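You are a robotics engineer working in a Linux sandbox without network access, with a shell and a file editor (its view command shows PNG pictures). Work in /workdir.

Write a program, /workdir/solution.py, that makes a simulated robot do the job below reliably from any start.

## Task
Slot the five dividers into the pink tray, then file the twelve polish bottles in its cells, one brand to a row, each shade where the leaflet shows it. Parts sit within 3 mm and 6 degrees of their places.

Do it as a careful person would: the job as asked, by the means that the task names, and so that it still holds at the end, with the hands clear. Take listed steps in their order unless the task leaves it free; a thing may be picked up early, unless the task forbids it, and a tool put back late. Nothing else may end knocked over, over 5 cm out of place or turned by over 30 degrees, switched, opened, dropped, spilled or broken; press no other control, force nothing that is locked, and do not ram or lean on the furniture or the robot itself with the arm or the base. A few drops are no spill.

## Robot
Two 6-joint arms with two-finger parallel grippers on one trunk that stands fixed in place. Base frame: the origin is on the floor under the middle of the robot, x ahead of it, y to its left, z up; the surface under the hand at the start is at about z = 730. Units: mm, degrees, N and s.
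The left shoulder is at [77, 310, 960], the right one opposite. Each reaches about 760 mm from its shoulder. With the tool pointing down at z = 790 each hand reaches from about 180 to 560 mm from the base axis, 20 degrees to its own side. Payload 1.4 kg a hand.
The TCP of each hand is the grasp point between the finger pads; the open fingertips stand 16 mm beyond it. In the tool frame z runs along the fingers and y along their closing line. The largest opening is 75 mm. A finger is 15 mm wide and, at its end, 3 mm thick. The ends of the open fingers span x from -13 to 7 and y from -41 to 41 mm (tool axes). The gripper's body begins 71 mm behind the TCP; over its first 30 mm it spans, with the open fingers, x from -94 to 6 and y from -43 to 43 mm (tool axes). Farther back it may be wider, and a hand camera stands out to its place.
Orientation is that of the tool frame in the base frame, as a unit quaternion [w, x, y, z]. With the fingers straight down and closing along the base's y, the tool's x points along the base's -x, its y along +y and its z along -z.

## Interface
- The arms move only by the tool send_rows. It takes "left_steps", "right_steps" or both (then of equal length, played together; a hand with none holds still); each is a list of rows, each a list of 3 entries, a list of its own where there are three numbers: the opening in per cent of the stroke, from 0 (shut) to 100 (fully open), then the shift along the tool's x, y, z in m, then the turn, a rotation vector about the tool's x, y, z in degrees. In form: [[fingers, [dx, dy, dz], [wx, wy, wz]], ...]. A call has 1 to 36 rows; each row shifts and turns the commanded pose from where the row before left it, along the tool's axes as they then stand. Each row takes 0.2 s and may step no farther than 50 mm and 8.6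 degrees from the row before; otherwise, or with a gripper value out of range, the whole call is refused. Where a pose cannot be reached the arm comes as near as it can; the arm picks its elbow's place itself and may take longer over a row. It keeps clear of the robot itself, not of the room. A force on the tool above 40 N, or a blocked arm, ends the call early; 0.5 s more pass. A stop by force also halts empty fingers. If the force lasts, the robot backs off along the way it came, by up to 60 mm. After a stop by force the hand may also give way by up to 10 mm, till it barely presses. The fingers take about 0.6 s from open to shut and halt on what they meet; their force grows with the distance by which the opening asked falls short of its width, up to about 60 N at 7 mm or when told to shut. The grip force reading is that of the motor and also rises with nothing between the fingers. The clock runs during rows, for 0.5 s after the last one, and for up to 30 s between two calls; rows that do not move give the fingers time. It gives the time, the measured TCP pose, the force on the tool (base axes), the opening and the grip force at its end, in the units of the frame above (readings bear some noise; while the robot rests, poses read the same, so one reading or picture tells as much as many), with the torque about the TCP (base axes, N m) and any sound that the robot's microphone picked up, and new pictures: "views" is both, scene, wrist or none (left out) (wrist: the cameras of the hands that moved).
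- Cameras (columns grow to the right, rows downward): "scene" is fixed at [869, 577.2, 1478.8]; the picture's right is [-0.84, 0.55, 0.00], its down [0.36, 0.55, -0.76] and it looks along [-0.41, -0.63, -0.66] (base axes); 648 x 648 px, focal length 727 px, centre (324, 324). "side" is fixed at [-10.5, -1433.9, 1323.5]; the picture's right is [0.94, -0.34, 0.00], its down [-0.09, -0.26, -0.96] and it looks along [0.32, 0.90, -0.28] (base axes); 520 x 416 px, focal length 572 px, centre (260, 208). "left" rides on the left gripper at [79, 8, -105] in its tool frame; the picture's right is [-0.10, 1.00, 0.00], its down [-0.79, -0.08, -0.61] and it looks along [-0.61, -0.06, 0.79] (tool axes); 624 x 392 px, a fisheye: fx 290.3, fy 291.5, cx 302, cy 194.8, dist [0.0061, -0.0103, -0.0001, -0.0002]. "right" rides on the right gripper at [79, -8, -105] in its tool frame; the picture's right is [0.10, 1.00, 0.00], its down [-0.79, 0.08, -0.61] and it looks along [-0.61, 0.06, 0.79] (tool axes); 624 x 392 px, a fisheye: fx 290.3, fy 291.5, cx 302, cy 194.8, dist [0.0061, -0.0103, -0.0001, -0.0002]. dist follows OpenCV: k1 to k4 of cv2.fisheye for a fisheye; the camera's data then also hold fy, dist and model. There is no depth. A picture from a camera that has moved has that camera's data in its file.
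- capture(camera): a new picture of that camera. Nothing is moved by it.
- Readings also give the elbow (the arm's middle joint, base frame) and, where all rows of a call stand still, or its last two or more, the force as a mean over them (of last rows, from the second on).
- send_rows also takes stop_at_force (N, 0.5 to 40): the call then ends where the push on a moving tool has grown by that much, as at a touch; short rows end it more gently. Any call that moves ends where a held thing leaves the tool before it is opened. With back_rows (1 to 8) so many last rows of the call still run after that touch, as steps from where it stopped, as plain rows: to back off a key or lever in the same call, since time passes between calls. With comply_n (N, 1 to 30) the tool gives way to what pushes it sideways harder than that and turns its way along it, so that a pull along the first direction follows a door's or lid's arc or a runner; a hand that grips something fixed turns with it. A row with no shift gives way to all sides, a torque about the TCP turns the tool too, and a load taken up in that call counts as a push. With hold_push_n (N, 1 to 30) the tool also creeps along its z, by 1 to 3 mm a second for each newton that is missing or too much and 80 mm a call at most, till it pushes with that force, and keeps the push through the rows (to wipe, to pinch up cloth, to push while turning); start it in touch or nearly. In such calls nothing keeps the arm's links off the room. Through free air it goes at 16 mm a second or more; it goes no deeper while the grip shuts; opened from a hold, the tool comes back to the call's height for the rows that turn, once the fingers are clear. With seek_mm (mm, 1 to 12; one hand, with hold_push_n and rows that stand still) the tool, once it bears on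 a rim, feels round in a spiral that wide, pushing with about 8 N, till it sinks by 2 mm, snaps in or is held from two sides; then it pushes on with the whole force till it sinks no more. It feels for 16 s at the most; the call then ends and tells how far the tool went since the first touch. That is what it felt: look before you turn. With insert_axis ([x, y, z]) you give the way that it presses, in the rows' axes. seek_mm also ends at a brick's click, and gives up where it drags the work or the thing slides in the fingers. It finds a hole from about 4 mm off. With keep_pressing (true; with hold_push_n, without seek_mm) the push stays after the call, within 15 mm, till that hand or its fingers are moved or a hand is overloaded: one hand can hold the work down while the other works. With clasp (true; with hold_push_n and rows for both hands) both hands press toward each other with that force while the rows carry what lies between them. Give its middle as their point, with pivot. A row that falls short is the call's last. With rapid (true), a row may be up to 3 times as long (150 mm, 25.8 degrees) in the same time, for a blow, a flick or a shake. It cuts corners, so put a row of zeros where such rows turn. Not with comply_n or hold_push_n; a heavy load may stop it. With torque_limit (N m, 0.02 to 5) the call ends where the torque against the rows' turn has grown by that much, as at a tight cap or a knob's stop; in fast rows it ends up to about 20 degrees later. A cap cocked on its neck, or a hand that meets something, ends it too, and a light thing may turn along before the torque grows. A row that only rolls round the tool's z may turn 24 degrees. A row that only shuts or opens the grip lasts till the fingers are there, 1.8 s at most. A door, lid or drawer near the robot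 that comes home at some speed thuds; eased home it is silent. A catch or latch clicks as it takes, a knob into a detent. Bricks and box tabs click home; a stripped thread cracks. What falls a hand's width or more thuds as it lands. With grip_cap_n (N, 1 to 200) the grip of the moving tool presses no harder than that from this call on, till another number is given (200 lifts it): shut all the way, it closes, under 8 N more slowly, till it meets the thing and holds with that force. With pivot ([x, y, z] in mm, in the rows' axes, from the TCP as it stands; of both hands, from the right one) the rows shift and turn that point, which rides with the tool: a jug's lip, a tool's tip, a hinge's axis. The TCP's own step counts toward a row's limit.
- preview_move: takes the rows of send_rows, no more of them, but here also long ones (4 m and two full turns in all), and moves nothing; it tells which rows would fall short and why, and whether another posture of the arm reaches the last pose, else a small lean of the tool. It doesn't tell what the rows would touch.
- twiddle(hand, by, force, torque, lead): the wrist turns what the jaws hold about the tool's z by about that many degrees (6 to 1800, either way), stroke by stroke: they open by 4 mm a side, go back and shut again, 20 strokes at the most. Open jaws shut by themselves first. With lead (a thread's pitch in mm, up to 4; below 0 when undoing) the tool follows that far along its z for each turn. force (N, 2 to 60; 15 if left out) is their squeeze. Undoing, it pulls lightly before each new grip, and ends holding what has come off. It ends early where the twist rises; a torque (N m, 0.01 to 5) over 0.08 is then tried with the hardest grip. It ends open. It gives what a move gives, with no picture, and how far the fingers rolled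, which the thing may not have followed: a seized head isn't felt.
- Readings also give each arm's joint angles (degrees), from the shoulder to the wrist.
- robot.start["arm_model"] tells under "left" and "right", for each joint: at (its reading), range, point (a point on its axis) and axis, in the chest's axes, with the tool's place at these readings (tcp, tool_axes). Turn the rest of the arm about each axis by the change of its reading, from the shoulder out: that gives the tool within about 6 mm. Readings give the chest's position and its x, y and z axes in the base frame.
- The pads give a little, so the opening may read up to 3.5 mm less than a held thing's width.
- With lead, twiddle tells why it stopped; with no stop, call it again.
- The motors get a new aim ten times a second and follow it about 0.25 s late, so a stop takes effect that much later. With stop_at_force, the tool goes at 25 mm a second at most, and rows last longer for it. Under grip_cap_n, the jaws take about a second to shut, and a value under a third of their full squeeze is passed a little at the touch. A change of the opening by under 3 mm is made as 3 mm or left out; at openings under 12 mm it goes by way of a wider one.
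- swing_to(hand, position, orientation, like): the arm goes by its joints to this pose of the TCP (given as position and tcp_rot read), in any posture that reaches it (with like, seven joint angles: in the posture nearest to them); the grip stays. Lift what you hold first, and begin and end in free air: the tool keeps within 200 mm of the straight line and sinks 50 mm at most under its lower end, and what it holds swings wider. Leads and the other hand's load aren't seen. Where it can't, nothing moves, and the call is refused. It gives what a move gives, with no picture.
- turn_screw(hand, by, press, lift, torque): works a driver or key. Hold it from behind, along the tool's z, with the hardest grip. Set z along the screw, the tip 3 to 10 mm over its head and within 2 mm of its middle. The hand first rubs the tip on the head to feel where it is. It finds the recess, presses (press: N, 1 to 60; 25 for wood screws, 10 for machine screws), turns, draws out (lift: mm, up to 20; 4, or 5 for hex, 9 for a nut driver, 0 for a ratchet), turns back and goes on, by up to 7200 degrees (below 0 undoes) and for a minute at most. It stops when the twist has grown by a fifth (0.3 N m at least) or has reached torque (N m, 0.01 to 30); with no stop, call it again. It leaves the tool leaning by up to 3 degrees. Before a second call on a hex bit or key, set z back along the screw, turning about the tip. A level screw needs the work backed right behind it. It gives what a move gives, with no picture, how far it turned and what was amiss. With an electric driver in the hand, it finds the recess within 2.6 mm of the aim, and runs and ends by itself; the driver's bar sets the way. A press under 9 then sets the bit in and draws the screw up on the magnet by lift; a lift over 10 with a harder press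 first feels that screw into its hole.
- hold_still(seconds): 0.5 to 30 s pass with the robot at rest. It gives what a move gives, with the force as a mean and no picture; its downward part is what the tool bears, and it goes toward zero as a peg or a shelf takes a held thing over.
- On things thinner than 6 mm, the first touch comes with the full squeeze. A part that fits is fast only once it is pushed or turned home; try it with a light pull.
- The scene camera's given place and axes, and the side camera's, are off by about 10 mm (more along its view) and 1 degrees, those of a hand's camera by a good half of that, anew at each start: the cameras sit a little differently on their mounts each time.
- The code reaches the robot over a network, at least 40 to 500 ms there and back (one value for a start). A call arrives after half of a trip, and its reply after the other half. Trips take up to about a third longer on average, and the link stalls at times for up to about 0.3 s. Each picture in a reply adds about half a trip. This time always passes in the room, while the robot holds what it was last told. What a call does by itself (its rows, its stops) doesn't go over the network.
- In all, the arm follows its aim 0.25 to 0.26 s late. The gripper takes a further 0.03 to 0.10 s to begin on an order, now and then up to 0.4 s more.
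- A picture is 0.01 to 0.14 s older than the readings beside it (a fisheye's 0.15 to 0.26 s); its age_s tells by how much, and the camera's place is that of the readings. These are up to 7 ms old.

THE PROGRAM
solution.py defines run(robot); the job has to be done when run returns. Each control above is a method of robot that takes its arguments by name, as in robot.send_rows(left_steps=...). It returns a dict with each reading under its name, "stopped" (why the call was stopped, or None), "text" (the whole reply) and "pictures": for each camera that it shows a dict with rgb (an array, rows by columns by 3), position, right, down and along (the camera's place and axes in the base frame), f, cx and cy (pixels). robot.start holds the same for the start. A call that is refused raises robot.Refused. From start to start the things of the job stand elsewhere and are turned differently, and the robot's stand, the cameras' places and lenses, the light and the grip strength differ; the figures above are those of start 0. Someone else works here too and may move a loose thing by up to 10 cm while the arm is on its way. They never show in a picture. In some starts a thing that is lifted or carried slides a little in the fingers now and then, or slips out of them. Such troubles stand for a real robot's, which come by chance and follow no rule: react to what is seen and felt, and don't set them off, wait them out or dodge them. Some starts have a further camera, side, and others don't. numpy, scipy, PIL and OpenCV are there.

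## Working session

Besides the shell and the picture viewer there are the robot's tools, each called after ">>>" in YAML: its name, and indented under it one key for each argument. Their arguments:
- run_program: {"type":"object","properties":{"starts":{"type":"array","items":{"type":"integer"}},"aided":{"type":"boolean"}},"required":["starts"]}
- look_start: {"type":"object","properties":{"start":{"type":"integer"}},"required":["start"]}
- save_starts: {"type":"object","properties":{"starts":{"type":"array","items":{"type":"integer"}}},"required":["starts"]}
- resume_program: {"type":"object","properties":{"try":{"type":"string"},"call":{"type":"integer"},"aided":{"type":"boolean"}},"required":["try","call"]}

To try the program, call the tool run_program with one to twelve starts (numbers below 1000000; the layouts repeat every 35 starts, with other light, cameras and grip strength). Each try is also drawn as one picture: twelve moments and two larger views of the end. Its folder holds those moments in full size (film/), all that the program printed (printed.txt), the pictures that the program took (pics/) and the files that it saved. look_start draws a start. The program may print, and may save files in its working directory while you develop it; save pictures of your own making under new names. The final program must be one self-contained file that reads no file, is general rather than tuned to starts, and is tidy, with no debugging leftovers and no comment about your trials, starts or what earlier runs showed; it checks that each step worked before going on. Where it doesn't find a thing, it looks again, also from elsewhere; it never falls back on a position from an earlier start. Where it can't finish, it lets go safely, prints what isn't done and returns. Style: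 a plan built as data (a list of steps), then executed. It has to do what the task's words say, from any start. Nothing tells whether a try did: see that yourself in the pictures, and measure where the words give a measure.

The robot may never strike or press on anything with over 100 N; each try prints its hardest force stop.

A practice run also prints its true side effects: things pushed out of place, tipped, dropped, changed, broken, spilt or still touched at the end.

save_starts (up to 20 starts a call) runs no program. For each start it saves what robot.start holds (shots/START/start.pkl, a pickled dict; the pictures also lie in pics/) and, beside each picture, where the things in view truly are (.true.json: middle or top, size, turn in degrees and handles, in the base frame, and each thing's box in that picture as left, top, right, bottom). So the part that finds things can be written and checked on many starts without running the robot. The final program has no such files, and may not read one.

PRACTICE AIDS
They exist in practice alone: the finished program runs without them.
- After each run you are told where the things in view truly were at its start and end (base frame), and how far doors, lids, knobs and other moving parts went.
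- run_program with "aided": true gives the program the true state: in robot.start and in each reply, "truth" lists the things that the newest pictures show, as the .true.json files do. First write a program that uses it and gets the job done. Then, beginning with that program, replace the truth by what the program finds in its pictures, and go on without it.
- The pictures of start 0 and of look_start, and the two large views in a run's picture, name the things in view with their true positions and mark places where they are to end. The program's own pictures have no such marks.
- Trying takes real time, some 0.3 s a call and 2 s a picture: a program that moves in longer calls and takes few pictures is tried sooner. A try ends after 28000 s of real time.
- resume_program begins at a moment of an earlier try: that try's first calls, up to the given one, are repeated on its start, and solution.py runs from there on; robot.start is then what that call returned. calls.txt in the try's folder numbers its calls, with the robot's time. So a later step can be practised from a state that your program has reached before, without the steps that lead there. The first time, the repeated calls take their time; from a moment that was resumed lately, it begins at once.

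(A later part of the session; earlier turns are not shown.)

```bash
cd /workdir && cat src/a_geometry.py src/b_view.py src/c_board.py src/d_hand.py
```

```text
import copy
import itertools
from contextlib import contextmanager, suppress
from dataclasses import dataclass, field

import cv2
import numpy as np
from scipy.linalg import block_diag
from scipy.spatial.transform import Rotation

# ---------------------------------------------------------------- geometry

X, Y, Z = np.eye(3)


def unit(v):
    v = np.asarray(v, float)
    return v / np.maximum(np.linalg.norm(v, axis=-1, keepdims=True), 1e-12)


def wrap(angle, period=360.0):
    return (angle + period / 2) % period - period / 2


def heading(angle):
    """Level unit vector(s) at an angle in degrees from the x axis."""
    a = np.radians(angle)
    return np.stack([np.cos(a), np.sin(a), np.zeros_like(a)], -1)


def bearing(v):
    return np.degrees(np.arctan2(v[..., 1], v[..., 0]))


def turn(axis, angle):
    """4x4 rotation(s) by degrees about coordinate axis 0, 1 or 2."""
    a = np.radians(np.asarray(angle, float))
    i, j = (axis + 1) % 3, (axis + 2) % 3
    T = np.zeros(a.shape + (4, 4))
    T[..., axis, axis] = T[..., 3, 3] = 1
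    T[..., i, i] = T[..., j, j] = np.cos(a)
    T[..., j, i] = np.sin(a)
    T[..., i, j] = -np.sin(a)
    return T


def shift(v):
    v = np.asarray(v, float)
    T = np.broadcast_to(np.eye(4), v.shape[:-1] + (4, 4)).copy()
    T[..., :3, 3] = v
    return T


def inverse(T):
    out = np.zeros_like(T)
    out[..., :3, :3] = np.swapaxes(T[..., :3, :3], -1, -2)
    out[..., :3, 3] = -np.einsum('...ji,...j->...i', T[..., :3, :3], T[..., :3, 3])
    out[..., 3, 3] = 1
    return out


def apply(T, points):
    """Points (m, 3) carried by one pose or by a stack of poses."""
    if T.ndim == 2:
        return points @ T[:3, :3].T + T[:3, 3]
    return points @ np.swapaxes(T[..., :3, :3], -1, -2) + T[..., None, :3, 3]


def cross_matrix(v):
    return np.cross(np.eye(3), np.asarray(v, float)[..., None, :])


def nudged(T, step):
    """T shifted (mm) and turned about its own origin (degrees), in the outer frame's axes."""
    step = np.asarray(step, float)
    angle = np.radians(np.linalg.norm(step[..., 3:], axis=-1))[..., None, None]
    K = cross_matrix(unit(step[..., 3:]))
    out = shift(T[..., :3, 3] + step[..., :3])
    out[..., :3, :3] = (np.eye(3) + np.sin(angle) * K + (1 - np.cos(angle)) * K @ K) @ T[..., :3, :3]
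    return out


def lever(offset):
    """Matrix that tells a step of a rigid body as the step of its point at this offset."""
    L = np.broadcast_to(np.eye(6), offset.shape[:-1] + (6, 6)).copy()
    L[..., :3, 3:] = -np.radians(cross_matrix(offset))
    return L


def difference(A, B):
    """The step for which nudged(B, step) is A."""
    R = A[:3, :3] @ B[:3, :3].T
    v = np.array([R[2, 1] - R[1, 2], R[0, 2] - R[2, 0], R[1, 0] - R[0, 1]]) / 2
    angle = np.arctan2(np.linalg.norm(v), (np.trace(R) - 1) / 2)
    w = unit(v) * angle if angle < 3 else cv2.Rodrigues(R)[0].ravel()
    return np.r_[A[:3, 3] - B[:3, 3], np.degrees(w)]


def frame(origin, x, y, z):
    T = shift(origin)
    u, _, vt = np.linalg.svd(np.stack([x, y, z], 1))
    T[:3, :3] = u @ vt
    return T


def flat_pose(x, y, z, yaw):
    return shift([x, y, z]) @ turn(2, yaw)


def raised(T, height):
    return shift(height * Z) @ T


def grid(*axes):
    return np.stack(np.meshgrid(*axes, indexing='ij'), -1).reshape(-1, len(axes)).astype(float)


# -------------------------------------------------------------- kinematics

SIDES = {'left': -1, 'right': 1}
JOINT_LOW = np.array([-148.0, -88, 2, -88, 2, -118])
JOINT_HIGH = np.array([173.0, 118, 175, 88, 178, 118])
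UPPER_ARM, FOREARM, WRIST_LINK = 264.0, np.array([245.0, 0, 60]), 74.0
WRIST_TO_TOOL = shift([-44.0, 0, -166.3]) @ turn(1, 180)
STRAIGHT_ELBOW = np.degrees(np.arctan2(FOREARM[2], FOREARM[0]))


def shoulder(side):
    return np.array([60.0, -300.0 * side, 960.0])


def links(side, q):
    """Frames after each of the six joints and of the tool, for joint angles q (..., 6)."""
    q = np.moveaxis(np.asarray(q, float), -1, 0)
    moves = [shift(shoulder(side)) @ turn(2, side * q[0]),
             shift(20 * X) @ turn(1, q[1]),
             shift(UPPER_ARM * Z) @ turn(1, q[2] - 90),
             shift(FOREARM) @ turn(1, q[3] - 90),
             shift(-WRIST_LINK * Z) @ turn(0, -side * (q[4] - 90)),
             turn(2, -side * q[5]),
             WRIST_TO_TOOL]
    return list(itertools.accumulate(moves, np.matmul))


def forward(side, q):
    return links(side, q)[-1]


def jacobian(side, q):
    """The tool's step for one degree of each joint, (..., 6, 6)."""
    *frames, tool = links(side, q)
    axes = [sign * T[..., :3, axis] for T, axis, sign in zip(frames, (2, 1, 1, 1, 0, 2), (side, 1, 1, 1, -side, -side))]
    return np.stack([np.concatenate([np.radians(np.cross(axis, tool[..., :3, 3] - T[..., :3, 3])), axis], -1)
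                     for T, axis in zip(frames, axes)], -1)


def backward(side, T):
    """Elbow-up joint angles for tool pose(s) T; the elbow is straight where the arm is too short."""
    W = T @ inverse(WRIST_TO_TOOL)
    reach = W[..., :3, 3] - shoulder(side)
    swing = bearing(reach)
    R = turn(2, -swing) @ W
    pitch = np.degrees(np.arctan2(R[..., 0, 2], R[..., 2, 2]))
    lean = -np.degrees(np.arcsin(np.clip(R[..., 1, 2], -1, 1)))
    roll = bearing((turn(0, -lean) @ turn(1, -pitch) @ R)[..., :3, 0])
    r = np.hypot(reach[..., 0], reach[..., 1]) - 20 + WRIST_LINK * np.sin(np.radians(pitch))
    z = reach[..., 2] + WRIST_LINK * np.cos(np.radians(pitch))
    fore = np.linalg.norm(FOREARM)
    cosine = (r * r + z * z - UPPER_ARM ** 2 - fore ** 2) / (2 * UPPER_ARM * fore)
    bend = np.arccos(np.clip(cosine, -1, 1))
    lift = np.degrees(np.arctan2(r, z) - np.arctan2(fore * np.sin(bend), UPPER_ARM + fore * np.cos(bend)))
    elbow = np.degrees(bend) + STRAIGHT_ELBOW
    return np.stack([side * swing, lift, elbow, pitch + 180 - lift - elbow, 90 - side * lean, -side * roll], -1)


def hand_pose(point, azimuth, tilt=0.0, roll=0.0):
    """Tool pose with the camera behind the fingers as seen along the azimuth.

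    The fingers lean forward by tilt; roll then turns the tool about them."""
    return shift(point) @ turn(2, azimuth) @ turn(1, -np.asarray(tilt, float)) @ turn(2, roll) @ turn(1, 180)
# ------------------------------------------------------------------ views

CAMERA_AXES = ('right', 'down', 'along')


class View:
    """One picture with its lens and its camera's pose."""

    def __init__(self, picture):
        self.rgb = np.ascontiguousarray(picture['rgb'])
        self.pose = frame(picture['position'], *(picture[k] for k in CAMERA_AXES))
        self.focal = np.array([picture['f'], picture.get('fy', picture['f'])])
        self.centre = np.array([picture['cx'], picture['cy']])
        self.dist = picture['dist'] if picture.get('model') == 'fisheye' else None
        self.gain = np.ones(3, np.float32)
        self.clear = np.zeros(self.rgb.shape[:2], np.uint8)
        self.clear[2:-2, 2:-2] = 1
        if self.dist is not None:
            rows, columns = np.ogrid[:self.rgb.shape[0], :self.rgb.shape[1]]
            self.clear[np.hypot(columns - self.centre[0], rows - self.centre[1]) > 1.05 * self.focal[0]] = 0

    @property
    def eye(self):
        return self.pose[:3, 3]

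    def moved(self, T):
        view = copy.copy(self)
        view.pose, view.tray = T @ self.pose, T @ self.tray
        return view

    def project(self, points, pose=None):
        pose = self.pose if pose is None else pose
        d = (points - pose[:3, 3]) @ pose[:3, :3]
        if self.dist is None:
            scale = 1 / np.maximum(d[..., 2], 1e-3)
        else:
            r = np.maximum(np.hypot(d[..., 0], d[..., 1]), 1e-9)
            angle = np.minimum(np.arctan2(r, d[..., 2]), 1.6)
            a2, k = angle * angle, self.dist
            scale = angle * (1 + a2 * (k[0] + a2 * (k[1] + a2 * (k[2] + a2 * k[3])))) / r
        return self.centre + self.focal * d[..., :2] * scale[..., None]

    def lookup(self, image, pixels, mode=cv2.INTER_LINEAR):
        """Values of an image of this view's size at pixels (..., 2); zero outside it."""
        flat = pixels.reshape(-1, 2).astype(np.float32)
        count = len(flat)
        padded = np.zeros((max(1, -(-count // 1024)) * 1024, 2), np.float32)
        padded[:count] = flat
        values = cv2.remap(image, padded.reshape(-1, 1024, 2), None, mode)
        return values.reshape((-1,) + image.shape[2:])[:count].reshape(pixels.shape[:-1] + image.shape[2:])

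    def colours(self, pixels):
        return self.lookup(self.rgb, pixels).astype(np.float32) * self.gain

    def shows(self, pixels):
        return self.lookup(self.clear, pixels, cv2.INTER_NEAREST) > 0

    def blank(self, bodies):
        """Mark the parts of the picture that convex bodies cover."""
        covered = np.zeros_like(self.clear)
        for points in bodies:
            cv2.fillConvexPoly(covered, cv2.convexHull(self.project(points).round().astype(np.int32)), 1)
        self.clear = self.clear * (cv2.dilate(covered, np.ones((3, 3), np.uint8)) == 0)

    def scale_at(self, point):
        """Pixels per millimetre at a point."""
        return self.focal[0] / np.linalg.norm(point - self.eye, axis=-1)


@dataclass
class Outline:
    """Points on a model's edges, the edges' directions, and the side on which the model lies."""
    points: np.ndarray
    along: np.ndarray
    inward: np.ndarray
    kinds: np.ndarray

    @staticmethod
    def line(a, b, inward, kind, spacing=4.0, trim=2.0):
        a, b = np.asarray(a, float), np.asarray(b, float)
        length = np.linalg.norm(b - a)
        at = np.linspace(trim, length - trim, max(2, int(length / spacing)))[:, None]
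        along = np.tile((b - a) / length, (len(at), 1))
        return Outline(a + at * along, along, np.tile(np.asarray(inward, float), (len(at), 1)), np.full(len(at), kind))

    @staticmethod
    def join(parts):
        return Outline(*(np.concatenate([getattr(p, k) for p in parts]) for k in ('points', 'along', 'inward', 'kinds')))

    def placed(self, T):
        return Outline(apply(T, self.points), self.along @ T[:3, :3].T, self.inward @ T[:3, :3].T, self.kinds)

    def only(self, keep):
        return Outline(self.points[keep], self.along[keep], self.inward[keep], self.kinds[keep])


class Profiles:
    """Colours on short lines across an outline, at half-pixel steps from outside to inside."""
    PAD = 8

    def __init__(self, view, outline, reach):
        self.pixels = view.project(outline.points)
        tangent = unit(view.project(outline.points + 0.1 * outline.along) - self.pixels)
        self.normals = np.stack([-tangent[:, 1], tangent[:, 0]], 1)
        inward = view.project(outline.points + 0.1 * outline.inward) - self.pixels
        self.normals *= np.where((inward * self.normals).sum(1) < 0, -1, 1)[:, None]
        steps = int(np.ceil(2 * reach)) + self.PAD
        offsets = np.arange(-steps, steps + 1) / 2
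        self.lines = self.pixels[:, None] + offsets[None, :, None] * self.normals[:, None]
        self.colours = view.colours(self.lines)
        self.offsets = offsets[self.PAD:-self.PAD]
        shown = view.shows(self.lines)
        self.shown = self.at(shown, -4) & self.at(shown, 4)

    def at(self, values, half_pixels):
        """Values along the lines, taken that much farther inside than each candidate offset."""
        return values[:, self.PAD + half_pixels:values.shape[1] - self.PAD + half_pixels]

    def rise(self, values, half_pixels=2):
        return self.at(values, half_pixels) - self.at(values, -half_pixels)

    def white_ridge(self, widths):
        """How plainly a white band, on each line so many pixels wide, has its middle at each offset."""
        white, widths = self.colours.min(-1), np.clip(np.round(0.9 * widths), 2, 6).astype(int)
        score = np.zeros((len(white), len(self.offsets)))
        for half in np.unique(widths):
            rising = self.at(white, 2 - half) - self.at(white, -2 - half)
            falling = self.at(white, half - 2) - self.at(white, half + 2)
            score[widths == half] = np.sqrt(np.maximum(rising, 0) * np.maximum(falling, 0))[widths == half]
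        return score * self.at(white > 0.75 * self.colours.max(-1), 0)

    def best(self, score, least):
        """Which lines hold an edge, and the pixel at which each has it."""
        score = score * self.shown
        peak = score.argmax(1)
        top = score.max(1, keepdims=True)
        near = np.abs(np.arange(score.shape[1]) - peak[:, None]) <= 5
        weight = np.maximum(score - 0.6 * top, 0) * near
        offset = (weight * self.offsets).sum(1) / np.maximum(weight.sum(1), 1e-9)
        found = (top[:, 0] > least) & (peak > 0) & (peak < score.shape[1] - 1)
        return found, self.pixels + offset[:, None] * self.normals


def solve(residuals, x, prior, softness, noise=1.0, rounds=4):
    """Robust Gauss-Newton fit of x, which a prior (an information matrix) draws toward zero.

    Returns x, its information matrix and the residuals that are left."""
    x = np.array(x, float)
    for _ in range(rounds):
        r = residuals(x)
        J = np.stack([(residuals(x + step) - r) / 0.01 for step in 0.01 * np.eye(len(x))], 1)
        weight = 1 / (1 + (r / softness) ** 2) / noise ** 2
        information = J.T @ (J * weight[:, None]) + prior
        x -= np.linalg.solve(information, J.T @ (weight * r) + prior @ x)
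    return x, information, residuals(x)


def loose(*deviations):
    """Information matrix of independent values with these standard deviations."""
    return np.diag(1 / np.square(np.hstack(deviations).astype(float)))
# ---------------------------------------------------------- board and tray

MAT_TOP, BOARD_TOP = 730.0, 736.0
BOARD_HALF, MAT_HALF_WIDTH = np.array([160.0, 290.0]), 360.0
TRAY_HALF, TRAY_HEIGHT, TRAY_WALL, TRAY_FLOOR = np.array([62.9, 83.4]), 29.0, 2.5, 4.0
LABEL_HALF, DIVIDER_THICKNESS = 44.0, 2.0
CORNERS = np.array([[-1, -1], [1, -1], [1, 1], [-1, 1]])
FACES = np.array([[0, -1, 0], [1, 0, 0], [0, 1, 0], [-1, 0, 0]])


@dataclass
class Match:
    """How many of a model's edge points were found in a picture, of how many that are in view."""
    found: int
    expected: int

    @property
    def share(self):
        return self.found / (self.expected + 10)


def tints(colours):
    """Logarithms of red and of blue over green."""
    log = np.log(colours.astype(np.float32) + 6)
    return log[..., 0] - log[..., 1], log[..., 2] - log[..., 1]


def is_pink(colours):
    red, blue = tints(colours)
    return (red > 0.5) & (blue > 0.12) & (red > blue)


def is_wood(colours):
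    red, blue = tints(colours)
    return (red > -0.02) & (red < 0.42) & (blue < -0.08) & (blue > -0.75) & (colours[..., 0] > 70)


def is_mat(colours):
    red, blue = tints(colours)
    return (red < -0.12) & (red > -0.6) & (np.abs(blue) < 0.2) & (colours[..., 1] > 45)


def corner(half, k, z):
    return np.r_[CORNERS[k % 4] * half, z]


def facing(half, eye):
    return [FACES[k] @ (eye - corner(half, k, 0)) > 0 for k in range(4)]


def board_outline(board, eye):
    faces = facing(BOARD_HALF, apply(inverse(board), eye))
    heights = [(MAT_TOP - BOARD_TOP) / 2 if seen else 0 for seen in faces]
    return Outline.join([Outline.line(corner(BOARD_HALF, k, z), corner(BOARD_HALF, k + 1, z), -FACES[k], 'board', 6)
                         for k, z in enumerate(heights)]).placed(board)


def tray_outline(tray, eye):
    """The tray's edges that can be seen from the eye, in the tray's frame; its label would mislead and is left out."""
    faces = facing(TRAY_HALF, apply(inverse(tray), eye))
    lines = []
    for k, out in enumerate(FACES):
        outer = (TRAY_HALF, 0, Z, 'tray') if faces[k] else (TRAY_HALF, TRAY_HEIGHT, -out, 'tray')
        lines += [Outline.line(corner(half, k, z), corner(half, k + 1, z), inward, kind, 3, 4)
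                  for half, z, inward, kind in (outer, (TRAY_HALF - TRAY_WALL, TRAY_HEIGHT, out, 'rim'))]
        if faces[k] != faces[k - 1]:
            inward = -FACES[k - 1] if faces[k] else -out
            lines.append(Outline.line(corner(TRAY_HALF, k, 0), corner(TRAY_HALF, k, TRAY_HEIGHT), inward, 'tray', 3, 3))
    outline = Outline.join(lines)
    x, y, z = outline.points.T
    return outline.only((x > 0) | (np.abs(y) > LABEL_HALF) | (z > 1))


def match_board_edges(view, outline, reach):
    """For board and tray edges: which are found in the picture, at which pixels, and their normals."""
    lines = Profiles(view, outline, reach)
    c = lines.colours
    pink, wood, mat = is_pink(c), is_wood(c), is_mat(c)
    scores = {'board': lines.rise(c[..., 0] - 0.76 * c[..., 1]) * lines.at(wood, 5) * lines.at(mat, -5),
              'tray': lines.rise(0.4 * c[..., 0] - c[..., 1]) * lines.at(pink, 5) * lines.at(wood | mat, -5),
              'rim': lines.rise(c[..., 0]) * lines.at(pink, 0) * lines.at(pink, -4) * (reach < 4),
              'ridge': lines.white_ridge(DIVIDER_THICKNESS * view.scale_at(outline.points)) * lines.at(~wood, -8) * lines.at(~wood, 8)}
    score = sum(s * (outline.kinds == kind)[:, None] for kind, s in scores.items())
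    found, pixels = lines.best(score, 10)
    return found, pixels[found], lines.normals[found]


def slid(pose, step):
    """A pose moved over the table by x, y and yaw."""
    return nudged(pose, np.r_[step[:2], 0, 0, 0, step[2]])


def fit_view(view, board, tray, ridges, prior, reaches):
    """Fit the camera's pose and the tray's place to the edges of board and tray, and to the ridges of its dividers.

    Returns their nine changes, the information on these, and for board and tray how many
    edge points match and how many are in view."""
    guess, x = view.pose, np.zeros(9)
    for reach in reaches:
        view.pose, placed = nudged(guess, x[:6]), slid(tray, x[6:])
        fixed, moving = board_outline(board, view.eye), Outline.join([tray_outline(placed, view.eye), *ridges])
        outline = Outline.join([fixed, moving.placed(placed)])
        found, pixels, normals = match_board_edges(view, outline, reach)
        fixed, moving = fixed.points[found[:len(fixed.points)]], moving.points[found[len(fixed.points):]]

        def residuals(x):
            points = np.vstack([fixed, apply(slid(tray, x[6:]), moving)])
            return ((view.project(points, nudged(guess, x[:6])) - pixels) * normals).sum(1)

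        x, information, left = solve(residuals, x, prior, max(0.4, reach / 4), noise=max(0.7, reach / 4), rounds=3)
    shown = view.shows(view.project(outline.points))
    view.pose = guess
    matching = outline.kinds[found][np.abs(left) < 1]
    return x, information - prior, {kind: Match((matching == kind).sum(), (outline.kinds[shown] == kind).sum())
                                    for kind in ('board', 'tray', 'ridge')}
# -------------------------------------------------------------------- hand

STROKE = 75.0
FINGER_OUTER = np.array([[6, 2.75, 16], [6.4, 7.3, -11.4], [7.6, 13.3, -29], [7.8, 19.7, -45]])
FINGER_INNER = np.array([[-5.5, 0, 16], [-25.1, 0.4, -7], [-45.8, 1.9, -30]])


def on_finger(points, finger, width):
    """Points given from a finger's pad outward, in the tool frame."""
    return np.asarray(points, float) * [1, finger, 1] + finger * width / 2 * Y


def finger_outline(width):
    lines = []
    for finger in (-1, 1):
        for edge, inward in ((FINGER_OUTER, -finger * Y), (FINGER_INNER, finger * Y)):
            points = on_finger(edge, finger, width)
            lines += [Outline.line(a, b, inward, 'finger', 2, 1.5) for a, b in zip(points, points[1:])]
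        lines.append(Outline.line(*on_finger([[6, 0, 16], FINGER_OUTER[0]], finger, width), -Z, 'finger', 1, 1.3))
    return Outline.join(lines)


def fit_mount(views, nominal):
    """The camera's pose in the tool frame, from the edges of the open fingers in its pictures."""
    outline, x = finger_outline(STROKE), np.zeros(6)
    for reach in (24, 16, 10, 6, 3, 2):
        matches = []
        for view in views:
            view.pose = nominal @ nudged(np.eye(4), x)
            lines = Profiles(view, outline, reach)
            light = lines.colours.max(-1)
            found, pixels = lines.best(-lines.rise(light) * (lines.at(light, 6) < 80) * (lines.at(light, -6) > 90), 25)
            matches.append((view, outline.points[found], pixels[found], lines.normals[found]))

        def residuals(x):
            mount = nominal @ nudged(np.eye(4), x)
            return np.concatenate([((view.project(points, mount) - pixels) * normals).sum(1)
                                   for view, points, pixels, normals in matches])

        x = solve(residuals, x, loose(4, 4, 8, 0.4, 0.4, 0.4), max(0.4, reach / 6))[0]
    return nominal @ nudged(np.eye(4), x)


def hide_hand(view, tool, width):
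    """Mark the part of a wrist picture that the fingers and the gripper's body cover."""
    pieces = [grid([-94, 10], np.linspace(-46, 46, 5), [-52, -100])]
    for finger in (-1, 1):
        tip = [[6, 0, 16], [-6, 0, 16], [6, 3, 16], [6.5, 7.5, -11], [6.5, 0, -11], [-29, 0, -11]]
        root = tip[3:] + [[8, 20, -45], [8, 25, -56], [8, 25, -72], [-30, 25, -72], [8, 0, -72], [-90, 0, -55]]
        pieces += [on_finger(tip, finger, width), on_finger(root, finger, width)]
    view.blank(apply(tool, piece) for piece in pieces)


def finger_balls():
    """Balls (x, y, z, radius) that fill a finger, from its pad outward."""
    balls = []
    for z in (14, 8, 1, -7, -16, -26, -37, -48):
        radius = max(2.0, np.interp(-z, -FINGER_OUTER[:, 2], FINGER_OUTER[:, 1]) / 2)
        front, back = 6.5 - radius, np.interp(-z, [-16, 30, 55], [-6, -50, -94]) + 1.4 * radius
        balls += [[x, radius, z, radius] for x in np.linspace(front, back, int((front - back) / max(8, 2 * radius)) + 2)]
    return np.array(balls + [[x, 12, -62, 13] for x in (-5, -25)])


FINGER_BALLS = finger_balls()
BODY_BALLS = np.array([[x, y, -70, 16] for x in np.linspace(-80, -6, 5) for y in (-29, -10, 10, 29)]
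                      + [[-44, 0, z, 31] for z in (-100, -130)]
                      + [[x, 0, -118, 11] for x in (0, 20, 40, 60)], float)
LINK_BALLS = {2: np.array([[x, 0, 60, 38] for x in np.linspace(45, 245, 5)]),
              4: np.array([[x, 0, 0, 35] for x in (0, 32, 64)], float)}


def carried(T, balls):
    """Balls (..., m, 4) moved by a stack of poses."""
    centres = apply(T, balls[..., :3])
    return np.concatenate([centres, np.broadcast_to(balls[..., 3:], centres.shape[:-1] + (1,))], -1)


def hand_balls(side, width):
    """Balls that fill the hand, in the tool frame, for one opening or for each of several."""
    shut = np.vstack([FINGER_BALLS, FINGER_BALLS * [1, -1, 1, 1], BODY_BALLS, [[85, -9 * side, -113, 20]]])
    finger = np.repeat([1, -1, 0], [len(FINGER_BALLS), len(FINGER_BALLS), len(BODY_BALLS) + 1])
    return shut + np.multiply.outer(width, np.outer(finger, [0, 0.5, 0, 0]))
```

```bash
cd /workdir && cat src/e_arm.py src/f_table.py src/g_solids.py src/i_divider.py
```

```text
# --------------------------------------------------------------------- arm

LAG_RISING, LAG_FALLING = np.array([[0.2, 0.4, 0.37, 0.48, 0.4, 0.3], [0.22, 0.8, 0.6, 0.54, 0.42, 0.3]])
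LAG_BY_REACH, SAG_BY_LOAD = np.array([[0, 0.058, 0, 0, 0, 0], [0, 0.013, 0.02, 0.3, 0.22, 0]])
GEAR_PLAY = np.array([0.14, 0.04, 0.0, 0.04, 0.09, 0.04])
UNLOADED = np.array([1, 0, 0, 0, 1, 1])


class Mishap(Exception):
    """A step did not go as it should; the things that it concerned have to be looked at again."""


class Errors:
    """Gaussian-process model of how far the hand truly is from where its motors say."""
    SPREAD = np.r_[25, 25, 8, 0.5, 0.5, [2.0] * 6, [1.0] * 3]
    LOCAL = ((35.0, 1.0, 0.12), (8.0, 0.7, 0.07))
    MEMORY = 70

    def __init__(self, side):
        self.side = side
        self.records, self.usual = [], np.zeros(3)
        self.joints, self.weights, self.precision = np.zeros((0, 6)), np.zeros(0), np.zeros((0, 0))

    def features(self, q):
        tool = forward(self.side, q)
        stand = lever(tool[..., :3, 3] - shoulder(self.side))[..., :5]
        hand = np.concatenate([tool[..., :3, :3], 0 * tool[..., :3, :3]], -2)
        return np.concatenate([stand, jacobian(self.side, q), hand], -1) * self.SPREAD

    def covariance(self, a, b):
        Fa, Fb = (self.features(q).reshape(-1, len(self.SPREAD)) for q in (a, b))
        apart = np.square(a[:, None] - b).sum(-1)
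        return Fa @ Fb.T + sum(np.kron(np.exp(-apart / (2 * span ** 2)), np.diag(np.repeat([mm, degrees], 3) ** 2))
                               for span, mm, degrees in self.LOCAL)

    def learn(self, q, offset, doubt):
        self.records.append((q, offset, doubt))
        if len(self.records) > self.MEMORY:
            del self.records[self.MEMORY // 4]
        joints, offsets, doubts = zip(*self.records)
        self.joints, self.usual = np.array(joints), np.median(offsets, 0)[:3]
        self.precision = np.linalg.inv(self.covariance(self.joints, self.joints) + block_diag(*doubts))
        self.weights = self.precision @ np.concatenate(offsets)

    def offset(self, q):
        rows, weights = q.reshape(-1, 6), self.weights.reshape(-1, 6)
        out = self.features(rows) @ np.einsum('nij,ni->j', self.features(self.joints), weights)
        apart = np.square(rows[:, None] - self.joints).sum(-1)
        for span, mm, degrees in self.LOCAL:
            out += np.exp(-apart / (2 * span ** 2)) @ weights * np.repeat([mm, degrees], 3) ** 2
        return out.reshape(q.shape)

    def doubt(self, q):
        shared = self.covariance(q[None], self.joints)
        return self.covariance(q[None], q[None]) - shared @ self.precision @ shared.T


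class Arm:
    """One arm: its readings, what it was last told, and where its hand truly is."""

    def __init__(self, robot, name):
        self.robot, self.name, self.side = robot, name, SIDES[name]
        self.errors = Errors(self.side)
        self.link, self.bias, self.trim = np.zeros(6), np.zeros(6), np.eye(4)
        self.read(robot.start)
        self.told = forward(self.side, self.q)
        self.opening, self.load, self.adrift, self.gains = STROKE, 0.0, False, []
        self.mount = inverse(forward(self.side, self.q)) @ View(robot.start['pictures'][name]).pose

    def read(self, reply):
        q = np.array(reply[f'{self.name}_joint angles'], float)[[0, 1, 3, 4, 5, 6]]
        miss = np.array(reply[f'{self.name}_position']) - forward(self.side, q)[:3, 3]
        J = jacobian(self.side, q)[:3]
        self.q = q + J.T @ np.linalg.solve(J @ J.T + 8 * np.eye(3), miss)
        self.link = np.clip(self.link, self.q - GEAR_PLAY, self.q + GEAR_PLAY)
        self.width = reply[f'{self.name}_width']

    def pose_at(self, q):
        return nudged(forward(self.side, q), self.errors.offset(q))

    @property
    def pose(self):
        """Where the hand is, by the model of its errors and by what its camera saw last."""
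        return self.trim @ self.pose_at(self.link)

    def joints_for(self, T, rounds=2):
        q = backward(self.side, shift(-self.errors.usual) @ T)
        for _ in range(rounds):
            q = backward(self.side, nudged(T, -self.errors.offset(q)))
        return q

    def order(self, control, **arguments):
        """Call one of the robot's controls; raises Mishap where the arm was refused, was stopped or fell short."""
        try:
            reply = control(**arguments)
            self.read(reply)
            trouble = reply['stopped'] or 'out of reach' in reply['text'] and 'out of reach'
        except self.robot.Refused as refusal:
            trouble = str(refusal)
        if trouble:
            self.told, self.adrift = forward(self.side, self.q), True
            raise Mishap(f'the {self.name} arm stopped short: {trouble}')

    def jump(self, q):
        """Let the robot go to these joint angles by itself, which also sets anew what its rows count from."""
        pose = forward(self.side, q)
        self.order(self.robot.swing_to, hand=self.name, position=pose[:3, 3].tolist(), like=np.insert(q, 2, 0).tolist(),
                   orientation=np.roll(Rotation.from_matrix(pose[:3, :3]).as_quat(), 1).tolist())
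        self.told, self.trim, self.adrift = pose, np.eye(4), False

    def send(self, commands, opening=None):
        """Play joint commands, one to a row."""
        self.opening = self.opening if opening is None else float(np.clip(opening, 0, STROKE))
        rows = []
        for pose in forward(self.side, commands - self.bias):
            whole = difference(pose, self.told)
            for parts in range(int(max(np.linalg.norm(whole[:3]) / 49, np.linalg.norm(whole[3:]) / 8.5)) + 1, 0, -1):
                along, about = (difference(pose, self.told) / parts).reshape(2, 3) @ self.told[:3, :3]
                along, about = along.round(1), about.round(2)
                rows.append([100 * self.opening / STROKE, (along / 1000).tolist(), about.tolist()])
                self.told = self.told @ nudged(np.eye(4), np.r_[along, about])
        for first in range(0, len(rows), 36):
            self.order(self.robot.send_rows, **{f'{self.name}_steps': rows[first:first + 36]})

    def follow(self, path, opening=None):
        """Pass along a path of joint angles, leading each moving joint by what friction and load hold back."""
        path = np.array(path)
        direct = np.clip(path, np.minimum(self.link, path[-1]), np.maximum(self.link, path[-1]))
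        path = np.where(np.abs(direct - path).max(0) < 0.4, direct, path)
        still = np.abs(path - self.link).max(0) < 0.05
        link, way, commands = self.link, np.zeros(6), []
        for q, leverage in zip(path, jacobian(self.side, path)[:, 2]):
            moving = np.abs(q - link) > 0.02
            way, link = np.where(moving, np.sign(q - link), way), np.where(moving, q, link)
            lag = np.where(way > 0, LAG_RISING, LAG_FALLING) + GEAR_PLAY + LAG_BY_REACH * np.abs(leverage)
            commands.append(np.where(still, self.q, q + way * lag) + self.load * SAG_BY_LOAD * leverage)
        self.send(commands + commands[-1:], opening)

    def glide(self, *goals, pace):
        """Take the hand straight through poses nearby, by so many millimetres a row, and learn the joints' bias from it."""
        path = [self.pose]
        for goal in goals:
            step = difference(goal, path[-1])
            rows = int(max(np.linalg.norm(step[:3]), 3 * np.linalg.norm(step[3:])) / pace) + 1
            path += list(nudged(path[-1], np.arange(1, rows + 1)[:, None] / rows * step))
        joints, start = self.joints_for(inverse(self.trim) @ np.array(path[1:]), 3), self.link
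        self.follow(joints)
        self.bias += 0.12 * np.clip(self.link - joints[-1], -0.3, 0.3) * (np.abs(joints[-1] - start) > 0.15) * UNLOADED

    def swing(self, stations, opening=None):
        """Go by the joints through these angles, slowing at each."""
        path, self.trim = [self.link], np.eye(4)
        for q in stations:
            step = difference(forward(self.side, q), forward(self.side, path[-1]))
            rows = max(np.linalg.norm(step[:3]) / 45, np.linalg.norm(step[3:]) / 8, np.abs(q - path[-1]).max() / 12)
            if rows > 0.001:
                path += list(path[-1] + eased(int(1.5 * rows) + 3)[:, None] * (q - path[-1]))
        self.follow(path, opening)

    def set_fingers(self, opening):
        self.send([self.q] * 4, opening)


def eased(rows):
    t = np.arange(1, rows + 1) / rows
    return t * t * (3 - 2 * t)
# ------------------------------------------------------ looking at the table

TABLE_MIDDLE = shift([450, 0, BOARD_TOP])
WOOD_COLOUR, MAT_COLOUR = np.array([200.0, 174, 132]), np.array([100.0, 132, 128])


def find_rectangle(view, votes, around, span, half):
    """Pose of the rectangle, near a pose and at its height, whose pixels have more votes than its surroundings."""
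    cell, band = 4.0, 20.0
    steps = np.arange(-span, span + 1, cell)
    points = grid(steps, steps, [0])
    sizes = [tuple(2 * np.round((half[::-1] + margin) / cell).astype(int) + 1) for margin in (0, band)]
    inner, outer = (np.prod(size) for size in sizes)
    votes = np.float32(votes * view.clear)
    best = (-np.inf, around)
    for yaw in np.arange(-30, 31, 3):
        plane = around @ turn(2, yaw)
        flat = view.lookup(votes, view.project(apply(plane, points))).reshape(len(steps), -1)
        within, widened = (cv2.boxFilter(flat, -1, size, normalize=False, borderType=cv2.BORDER_CONSTANT) for size in sizes)
        score = (within / inner - (widened - within) / (outer - inner)).ravel()
        if score.max() > best[0]:
            best = (score.max(), plane @ shift(points[score.argmax()]))
    return best[1]


def box_distance(points, pose, half):
    """Signed distance from a box, or in the plane from a rectangle where half has two entries."""
    over = np.abs((points - pose[:3, 3]) @ pose[:3, :len(half)]) - half
    return np.linalg.norm(np.maximum(over, 0), axis=-1) + np.minimum(over.max(-1), 0)


class Table:
    """Where the board and the tray are. Every picture is placed by their edges."""
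    TRAY_DOUBT = loose(3, 3, 1.5)

    def __init__(self, robot):
        self.robot = robot
        self.board = self.tray = None
        self.ridges = []

    def capture(self, camera):
        return View(self.robot.capture(camera=camera)['pictures'][camera])

    def footing(self, points):
        """Height of what lies under points: the tray's floor, the board or the mat."""
        return (np.where(box_distance(points, self.board, BOARD_HALF) < 0, BOARD_TOP, MAT_TOP)
                + TRAY_FLOOR * self.in_tray(points))

    def in_tray(self, points):
        return box_distance(points, self.tray, TRAY_HALF) < 0

    def locate(self, view):
        """Search a picture for the board and the tray; tells whether the board was found."""
        red = tints(view.rgb)[0]
        self.board = find_rectangle(view, np.clip(red - np.median(red), -0.25, 0.15), TABLE_MIDDLE, 600, BOARD_HALF)
        self.tray = self.board
        self.balance(view, [])
        colours = view.rgb * view.gain
        self.board = find_rectangle(view, 1.0 * is_wood(colours) - is_mat(colours), self.board, 440, BOARD_HALF)
        self.tray = self.find_tray(view)
        self.place(view, view.pose, np.diag([20.0, 20, 10, 2, 2, 2]) ** 2, self.tray)
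        return view.match['board'].share > 0.6

    def find_tray(self, view):
        rise = shift(TRAY_HEIGHT / 2 * Z)
        return find_rectangle(view, is_pink(view.rgb * view.gain), self.board @ rise, 320, TRAY_HALF + 3) @ inverse(rise)

    def balance(self, view, earlier):
        """Set a picture's gains so that board and mat have their usual colours, keeping near its camera's earlier gains."""
        points = apply(self.board, grid(np.arange(-190, 191, 10), np.arange(-320, 321, 10), [0]))
        outside = box_distance(points, self.board, BOARD_HALF)
        pixels = view.project(points)
        usable = view.shows(pixels) & (box_distance(points, self.tray, TRAY_HALF) > 30)
        colours = view.lookup(view.rgb, pixels)
        red = tints(colours)[0]
        wood = usable & (outside < -10)
        if wood.sum() >= 20:
            mat = usable & (outside > 10) & (red < np.median(red[wood]) - 0.25)
            gains, weights = [], []
            for part, usual in ((wood, WOOD_COLOUR), (mat, MAT_COLOUR)):
                if part.sum() >= 20:
                    middle = np.median(colours[part], 0)
                    gains.append(np.log(usual / (middle + 1)))
                    weights.append(min(part.sum(), 200) * np.where(middle < 240, 1, 0.1))
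            earlier.append(np.average(gains, 0, weights))
        if earlier:
            usual = np.median(earlier[:16], 0)
            view.gain = np.float32(np.exp(usual + np.clip(np.mean(earlier[-1] - usual), -0.08, 0.08)))

    def place(self, view, guess, doubt, tray=None):
        """Set a view's pose, starting from a guess, and the tray's where the view shows it well."""
        tray, tray_doubt = (self.tray, self.TRAY_DOUBT) if tray is None else (tray, self.TRAY_DOUBT / 9)
        spread = np.sqrt(np.diag(doubt))
        widest = np.clip(4 * spread[:3].max() + 15 * spread[3:].max(), 16, 40)
        view.pose = guess
        x, gained, view.match = fit_view(view, self.board, tray, self.ridges, block_diag(np.linalg.inv(doubt), tray_doubt),
                                         np.r_[np.geomspace(widest, 2, 7), 2])
        view.pose = nudged(guess, x[:6])
        shared = gained[:6, 6:]
        view.information = gained[:6, :6] - shared @ np.linalg.solve(gained[6:, 6:] + tray_doubt, shared.T)
        view.has_tray = any(view.match[kind].found > 40 and view.match[kind].share > 0.45 for kind in ('tray', 'ridge'))
        if view.has_tray:
            self.tray = slid(tray, x[6:])
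        view.tray = self.tray

    def introduce(self, arm, pictures):
        """Learn from an arm's first pictures how its camera sits, and from the best of many matches of the board where its hand was."""
        pictures = [(copy.copy(view), q) for view, q in pictures]
        arm.mount = fit_mount([view for view, _ in pictures], arm.mount)
        for view, q in pictures:
            view.pose = arm.pose_at(q) @ arm.mount
            hide_hand(view, arm.pose_at(q), arm.width)
        edges, steps, fits = board_outline(self.board, arm.pose[:3, 3]).points, np.arange(-90, 91, 45), []
        for view, q in sorted(pictures, key=lambda picture: -picture[0].shows(picture[0].project(edges)).sum())[:2]:
            for guess in shift(grid(steps, steps, [0])) @ view.pose:
                view.pose = guess
                self.balance(view, [])
                x, _, match = fit_view(view, self.board, self.tray, [], loose(20, 20, 15, 4, 4, 4, 9, 9, 4), np.geomspace(40, 2, 7))
                fits.append((match['board'].found, q, nudged(guess, x[:6]) @ inverse(arm.mount)))
        _, q, tool = max(fits, key=lambda fit: fit[0])
        self.fits=fits #DBG
        arm.errors.learn(q, difference(tool, forward(arm.side, q)), np.diag([3, 3, 3, 0.6, 0.6, 0.6]) ** 2)

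    def place_by_hand(self, view, arm, q):
        """Place a picture that an arm took at these joint angles, and teach the arm where its hand was."""
        tool = arm.pose_at(q)
        guess = view.pose = tool @ arm.mount
        hide_hand(view, tool, arm.width)
        self.balance(view, arm.gains)
        to_eye = lever(view.eye - tool[:3, 3])
        doubt = to_eye @ (4 * arm.errors.doubt(q) + np.diag([1, 1, 1, 0.2, 0.2, 0.2]) ** 2) @ to_eye.T
        self.place(view, guess, doubt)
        self.balance(view, arm.gains)
        if not view.has_tray and view.match['board'].share > 0.4 and view.match['tray'].expected > 40:
            tray = self.find_tray(view)
            if box_distance(tray[:3, 3], self.board, BOARD_HALF) < 0:
                self.place(view, guess, doubt, tray)
        view.placed = view.match['board'].share > (0.2 if view.has_tray else 0.45)
        if not view.placed and np.linalg.norm(difference(view.pose, guess)[:3]) > 4:
            view.pose = guess
        view.tool = view.pose @ inverse(arm.mount)
        if view.placed:
            noise = np.linalg.inv(to_eye.T @ view.information @ to_eye + 1e-4 * np.eye(6))
            arm.errors.learn(q, difference(view.tool, forward(arm.side, q)), 2 * noise + np.diag([0.25] * 3 + [0.05] * 3) ** 2)
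        return view

    def look(self, arm):
        view = self.place_by_hand(self.capture(arm.name), arm, arm.link)
        arm.trim = view.tool @ inverse(arm.pose_at(arm.link))
        return view
# ------------------------------------------------------------------ solids


@dataclass
class Solid:
    """A box whose upright edges are rounded; with the full radius it is a cylinder."""
    pose: np.ndarray
    half: np.ndarray
    radius: float = 0.0

    @staticmethod
    def upright(half, bottom, top, radius=0.0, at=(0, 0)):
        return Solid(shift([*at, (bottom + top) / 2]), np.array([*half, (top - bottom) / 2]), radius)

    def placed(self, T):
        return Solid(T @ self.pose, self.half, self.radius)

    def distance(self, points):
        over = np.abs((points - self.pose[:3, 3]) @ self.pose[:3, :3]) - self.half
        a, b, high = over[..., 0] + self.radius, over[..., 1] + self.radius, over[..., 2]
        wide = np.hypot(np.maximum(a, 0), np.maximum(b, 0)) + np.minimum(np.maximum(a, b), 0) - self.radius
        return np.hypot(np.maximum(wide, 0), np.maximum(high, 0)) + np.minimum(np.maximum(wide, high), 0)

    def balls(self):
        """Balls along the box's long directions that nearly fill it."""
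        radius = max(self.half.min(), 4.0)
        spans = np.maximum(self.half - 0.75 * radius, 0) * (self.half > 1.2 * radius)
        centres = grid(*(np.linspace(-s, s, int(np.ceil(s / radius)) + 1) for s in spans))
        return carried(self.pose, np.c_[centres, np.full(len(centres), radius)])


def clearance(balls, solids, enough=60.0):
    """For each set of balls (n, m, 4), its least distance from the solids."""
    least = np.full(balls.shape[0], enough)
    low, high = (balls[..., :3] - balls[..., 3:]).min((0, 1)), (balls[..., :3] + balls[..., 3:]).max((0, 1))
    for solid in solids:
        centre, span = solid.pose[:3, 3], np.abs(solid.pose[:3, :3]) @ solid.half + enough
        if np.all((centre + span > low) & (centre - span < high)):
            least = np.minimum(least, (solid.distance(balls[..., :3]) - balls[..., 3]).min(1))
    return least


def block(low, high):
    low, high = np.array([low, high], float)
    return Solid(shift((low + high) / 2), (high - low) / 2)


STAND = [block([-100, -490, 790], [163, 490, 858]), Solid.upright((45, 45), 850, 1500, 45, (-35, 0)),
         *(Solid.upright((48, 48), 850, 1050, 48, shoulder(side)[:2]) for side in (-1, 1))]
# ---------------------------------------------------------------- dividers

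PITCH, DIVIDER_HEIGHT, NOTCH = 41.0, 26.0, 6.0


class Ridge:
    """The top of a divider as pictures show it: a white band, or its edge on one side, and the ends of its pieces."""

    def __init__(self, length, notches, side=0):
        ends = np.sort(np.r_[-length / 2, length / 2, [x + way * NOTCH / 2 for x in notches for way in (-1, 1)]])
        top = ends[:, None] * X + DIVIDER_HEIGHT * Z
        pieces = (top + side * (DIVIDER_THICKNESS / 2 + 0.2) * Y).reshape(-1, 2, 3)
        self.band = Outline.join([Outline.line(a, b, -side * Y if side else Y, 'edge' if side else 'ridge', 2.5) for a, b in pieces])
        self.outline = Outline.join([self.band, *(Outline.line(p - 0.4 * Y, p + 0.4 * Y, (-1) ** k * X, 'edge', 0.25, 0.1)
                                                  for k, p in enumerate(top))])

    def match_edges(self, view, pose, reach):
        lines = Profiles(view, self.outline.placed(pose), max(reach, 2))
        ridge = lines.white_ridge(DIVIDER_THICKNESS * view.scale_at(apply(pose, self.outline.points)))
        pale = lines.colours.min(-1) + 0.5 * (lines.colours[..., 1] - lines.colours[..., 0])
        score = np.where((self.outline.kinds == 'ridge')[:, None], ridge, lines.rise(pale))
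        found, pixels = lines.best(score, 12)
        return self.outline.points[found], pixels[found], lines.normals[found], view.shows(lines.pixels).sum()


class Divider:
    """A white plate that stands on its edge, its length along its x."""
    turns, weight, tolerance = (0, 180), 0.0, (2.8, 4)

    def __init__(self, length, slots, notches=()):
        self.length, self.slots = length, slots
        self.solids = [Solid.upright((length / 2, DIVIDER_THICKNESS / 2), 0, DIVIDER_HEIGHT)]
        self.ends = grid([-length / 2, length / 2], [0], [0])
        self.feet = [Solid.upright((6, 9), 0, 10, 0, (side * (length / 2 - 15), 0)) for side in (-1, 1)]
        self.middle = DIVIDER_HEIGHT / 2 * Z
        self.ridge, *self.ridge_edges = (Ridge(length, notches, side) for side in (0, 1, -1))

    def grips(self, pose):
        """Pinches on the top edge from which the hand's camera sees the near end; a hand short of room leans aside."""
        from_end, azimuth, tilt, lean = grid([58, 46, 34, 22], [0, 180], np.arange(-20, 41, 5), [0, -3, 3, -6, 6]).T
        pads = (from_end - self.length / 2)[:, None] * heading(azimuth) + (DIVIDER_HEIGHT - 7) * Z
        holding = pinch(pads, azimuth, tilt, 7)
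        return Grips(shift(pads) @ turn(0, lean) @ shift(-pads) @ holding, holding, np.full(len(pads), DIVIDER_THICKNESS),
                     (58 - from_end) / 8 + np.abs(tilt - 5) / 15 + np.maximum(tilt - 25, 0) / 5 + np.abs(lean) / 1.5)

    def way_in(self, place, grip):
        """The near end dips into its slot first and nudges the tray along, so that the far end clears the rim."""
        near, half, rim = int(grip.holding[0, 0] > 0), self.length / 2, TRAY_HEIGHT - TRAY_FLOOR - 0.5 - PRESS
        flip, sags = turn(2, 180 * near), [np.array([0, 0, -0.5, 0, np.degrees(side / self.length), 0]) for side in (-1, 1)]

        def over(ahead, height, rise):
            return place @ flip @ shift([ahead - half, 0, height]) @ turn(1, -np.degrees(rise / self.length)) @ shift(half * X) @ flip

        return Way(Stage([over(11, 58, 8)]),
                   [Stage([over(4.2, 29, 8)], (2.4, 1.4, 4)), Stage([over(-2.6, 17.5, 8), over(-2.6, 13, 4)], (14, 14, 6), False),
                    Stage([over(-1, 0, 0)], (14, 14, 6), False)],
                   [Sounding([over(-9, 44, 10), over(-9, rim, 10)], near, sags[near]),
                    Sounding([over(9, 50, -5), over(9, rim + 5, -5)], 1 - near, sags[1 - near])])

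    def way_down(self, place):
        """The way back into the feet that it stood in."""
        return Way(Stage([raised(place, 44)]), [Stage([raised(place, 15)], (6, 1.2, 4)), Stage([place], (14, 14, 4), False)])

    def fit(self, pose, views, table):
        """The pose that the edges show, and its match; in a slot a divider can only be too high, elsewhere it is level."""
        for slot in (table.tray @ slot @ turn(2, k) for slot in self.slots for k in self.turns):
            if np.abs(apply(pose, self.ends) - apply(slot, self.ends)).max() < 8:
                return refine(self.ridge, slot, views, (0.7, 0.7, 3, 0.02, 2, 0.3), (5, 3, 2, 1))
        level = flat_pose(*pose[:2, 3], table.footing(pose[:3, 3]), bearing(pose[:3, 0]))
        return refine(self.ridge, level, views, (6, 6, 0.05, 0.02, 0.02, 6), (5, 3, 2, 1))

    def fit_held(self, pose, view):
        """Seen nearly edge-on, the ridge merges with the plate's near face, so its farther edge is taken."""
        farther = self.ridge_edges[int(apply(inverse(pose), view.eye)[1] > 0)]
        return refine(farther, pose, [view], (3, 1.5, 0.05, 0.02, 0.02, 1), (8, 4, 2, 1))


LONG = Divider(160.0, [flat_pose(x, 0, TRAY_FLOOR, 90) for x in (PITCH / 2, -PITCH / 2)], (-PITCH, 0, PITCH))
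SHORT = Divider(119.0, [flat_pose(0, y, TRAY_FLOOR, 0) for y in (0, PITCH, -PITCH)])


def find_dividers(views, table, shapes):
    """Poses of standing dividers of these shapes, the longest first, from the white ridges that the views agree on."""
    steps = np.arange(-330.0, 331)
    plane = table.board @ shift(DIVIDER_HEIGHT * Z)
    points = grid(steps, steps, [0])
    total, weight = np.zeros((2, len(steps), len(steps)), np.float32)
    for view in views:
        ridges = cv2.morphologyEx((view.rgb * view.gain).min(-1), cv2.MORPH_TOPHAT, np.ones((7, 7), np.uint8))
        pixels = view.project(apply(plane, points)).reshape(len(steps), -1, 2)
        total += view.shows(pixels) * np.minimum(view.lookup(ridges, pixels), 50)
        weight += view.shows(pixels)
    free = (box_distance(points, np.eye(4), BOARD_HALF) < -3) & ~table.in_tray(apply(plane, points))
    evidence = total / (weight + 0.3) * free.reshape(weight.shape)
    found = []
    for shape in shapes:
        best, length = (-np.inf, None), int(shape.length)
        for yaw in np.arange(0, 180, 2.0):
            rotation = cv2.getRotationMatrix2D((330, 330), -yaw, 1)
            turned = cv2.blur(cv2.warpAffine(evidence, rotation, evidence.shape), (2, 1))
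            on, piece = (cv2.blur(turned, (1, n)) for n in (length, 15))
            within, beyond = ([np.roll(piece, side * (length // 2 + out), 0) for side in (-1, 1)] for out in (-8, 8))
            score = np.minimum(on, 2 * np.minimum(*within)) - sum(beyond) / 4 - np.maximum(np.roll(on, 7, 1), np.roll(on, -7, 1))
            if score.max() > best[0]:
                best = (score.max(), plane @ turn(2, yaw) @ shift(points[score.argmax()] - DIVIDER_HEIGHT * Z))
        pose, match = shape.fit(best[1], views, table)
        found.append(pose if match.share > 0.7 else None)
        if match.share > 0.7:
            evidence.ravel()[box_distance(apply(plane, points), pose, np.array([length / 2, 0])) < 6] = 0
    return found
```

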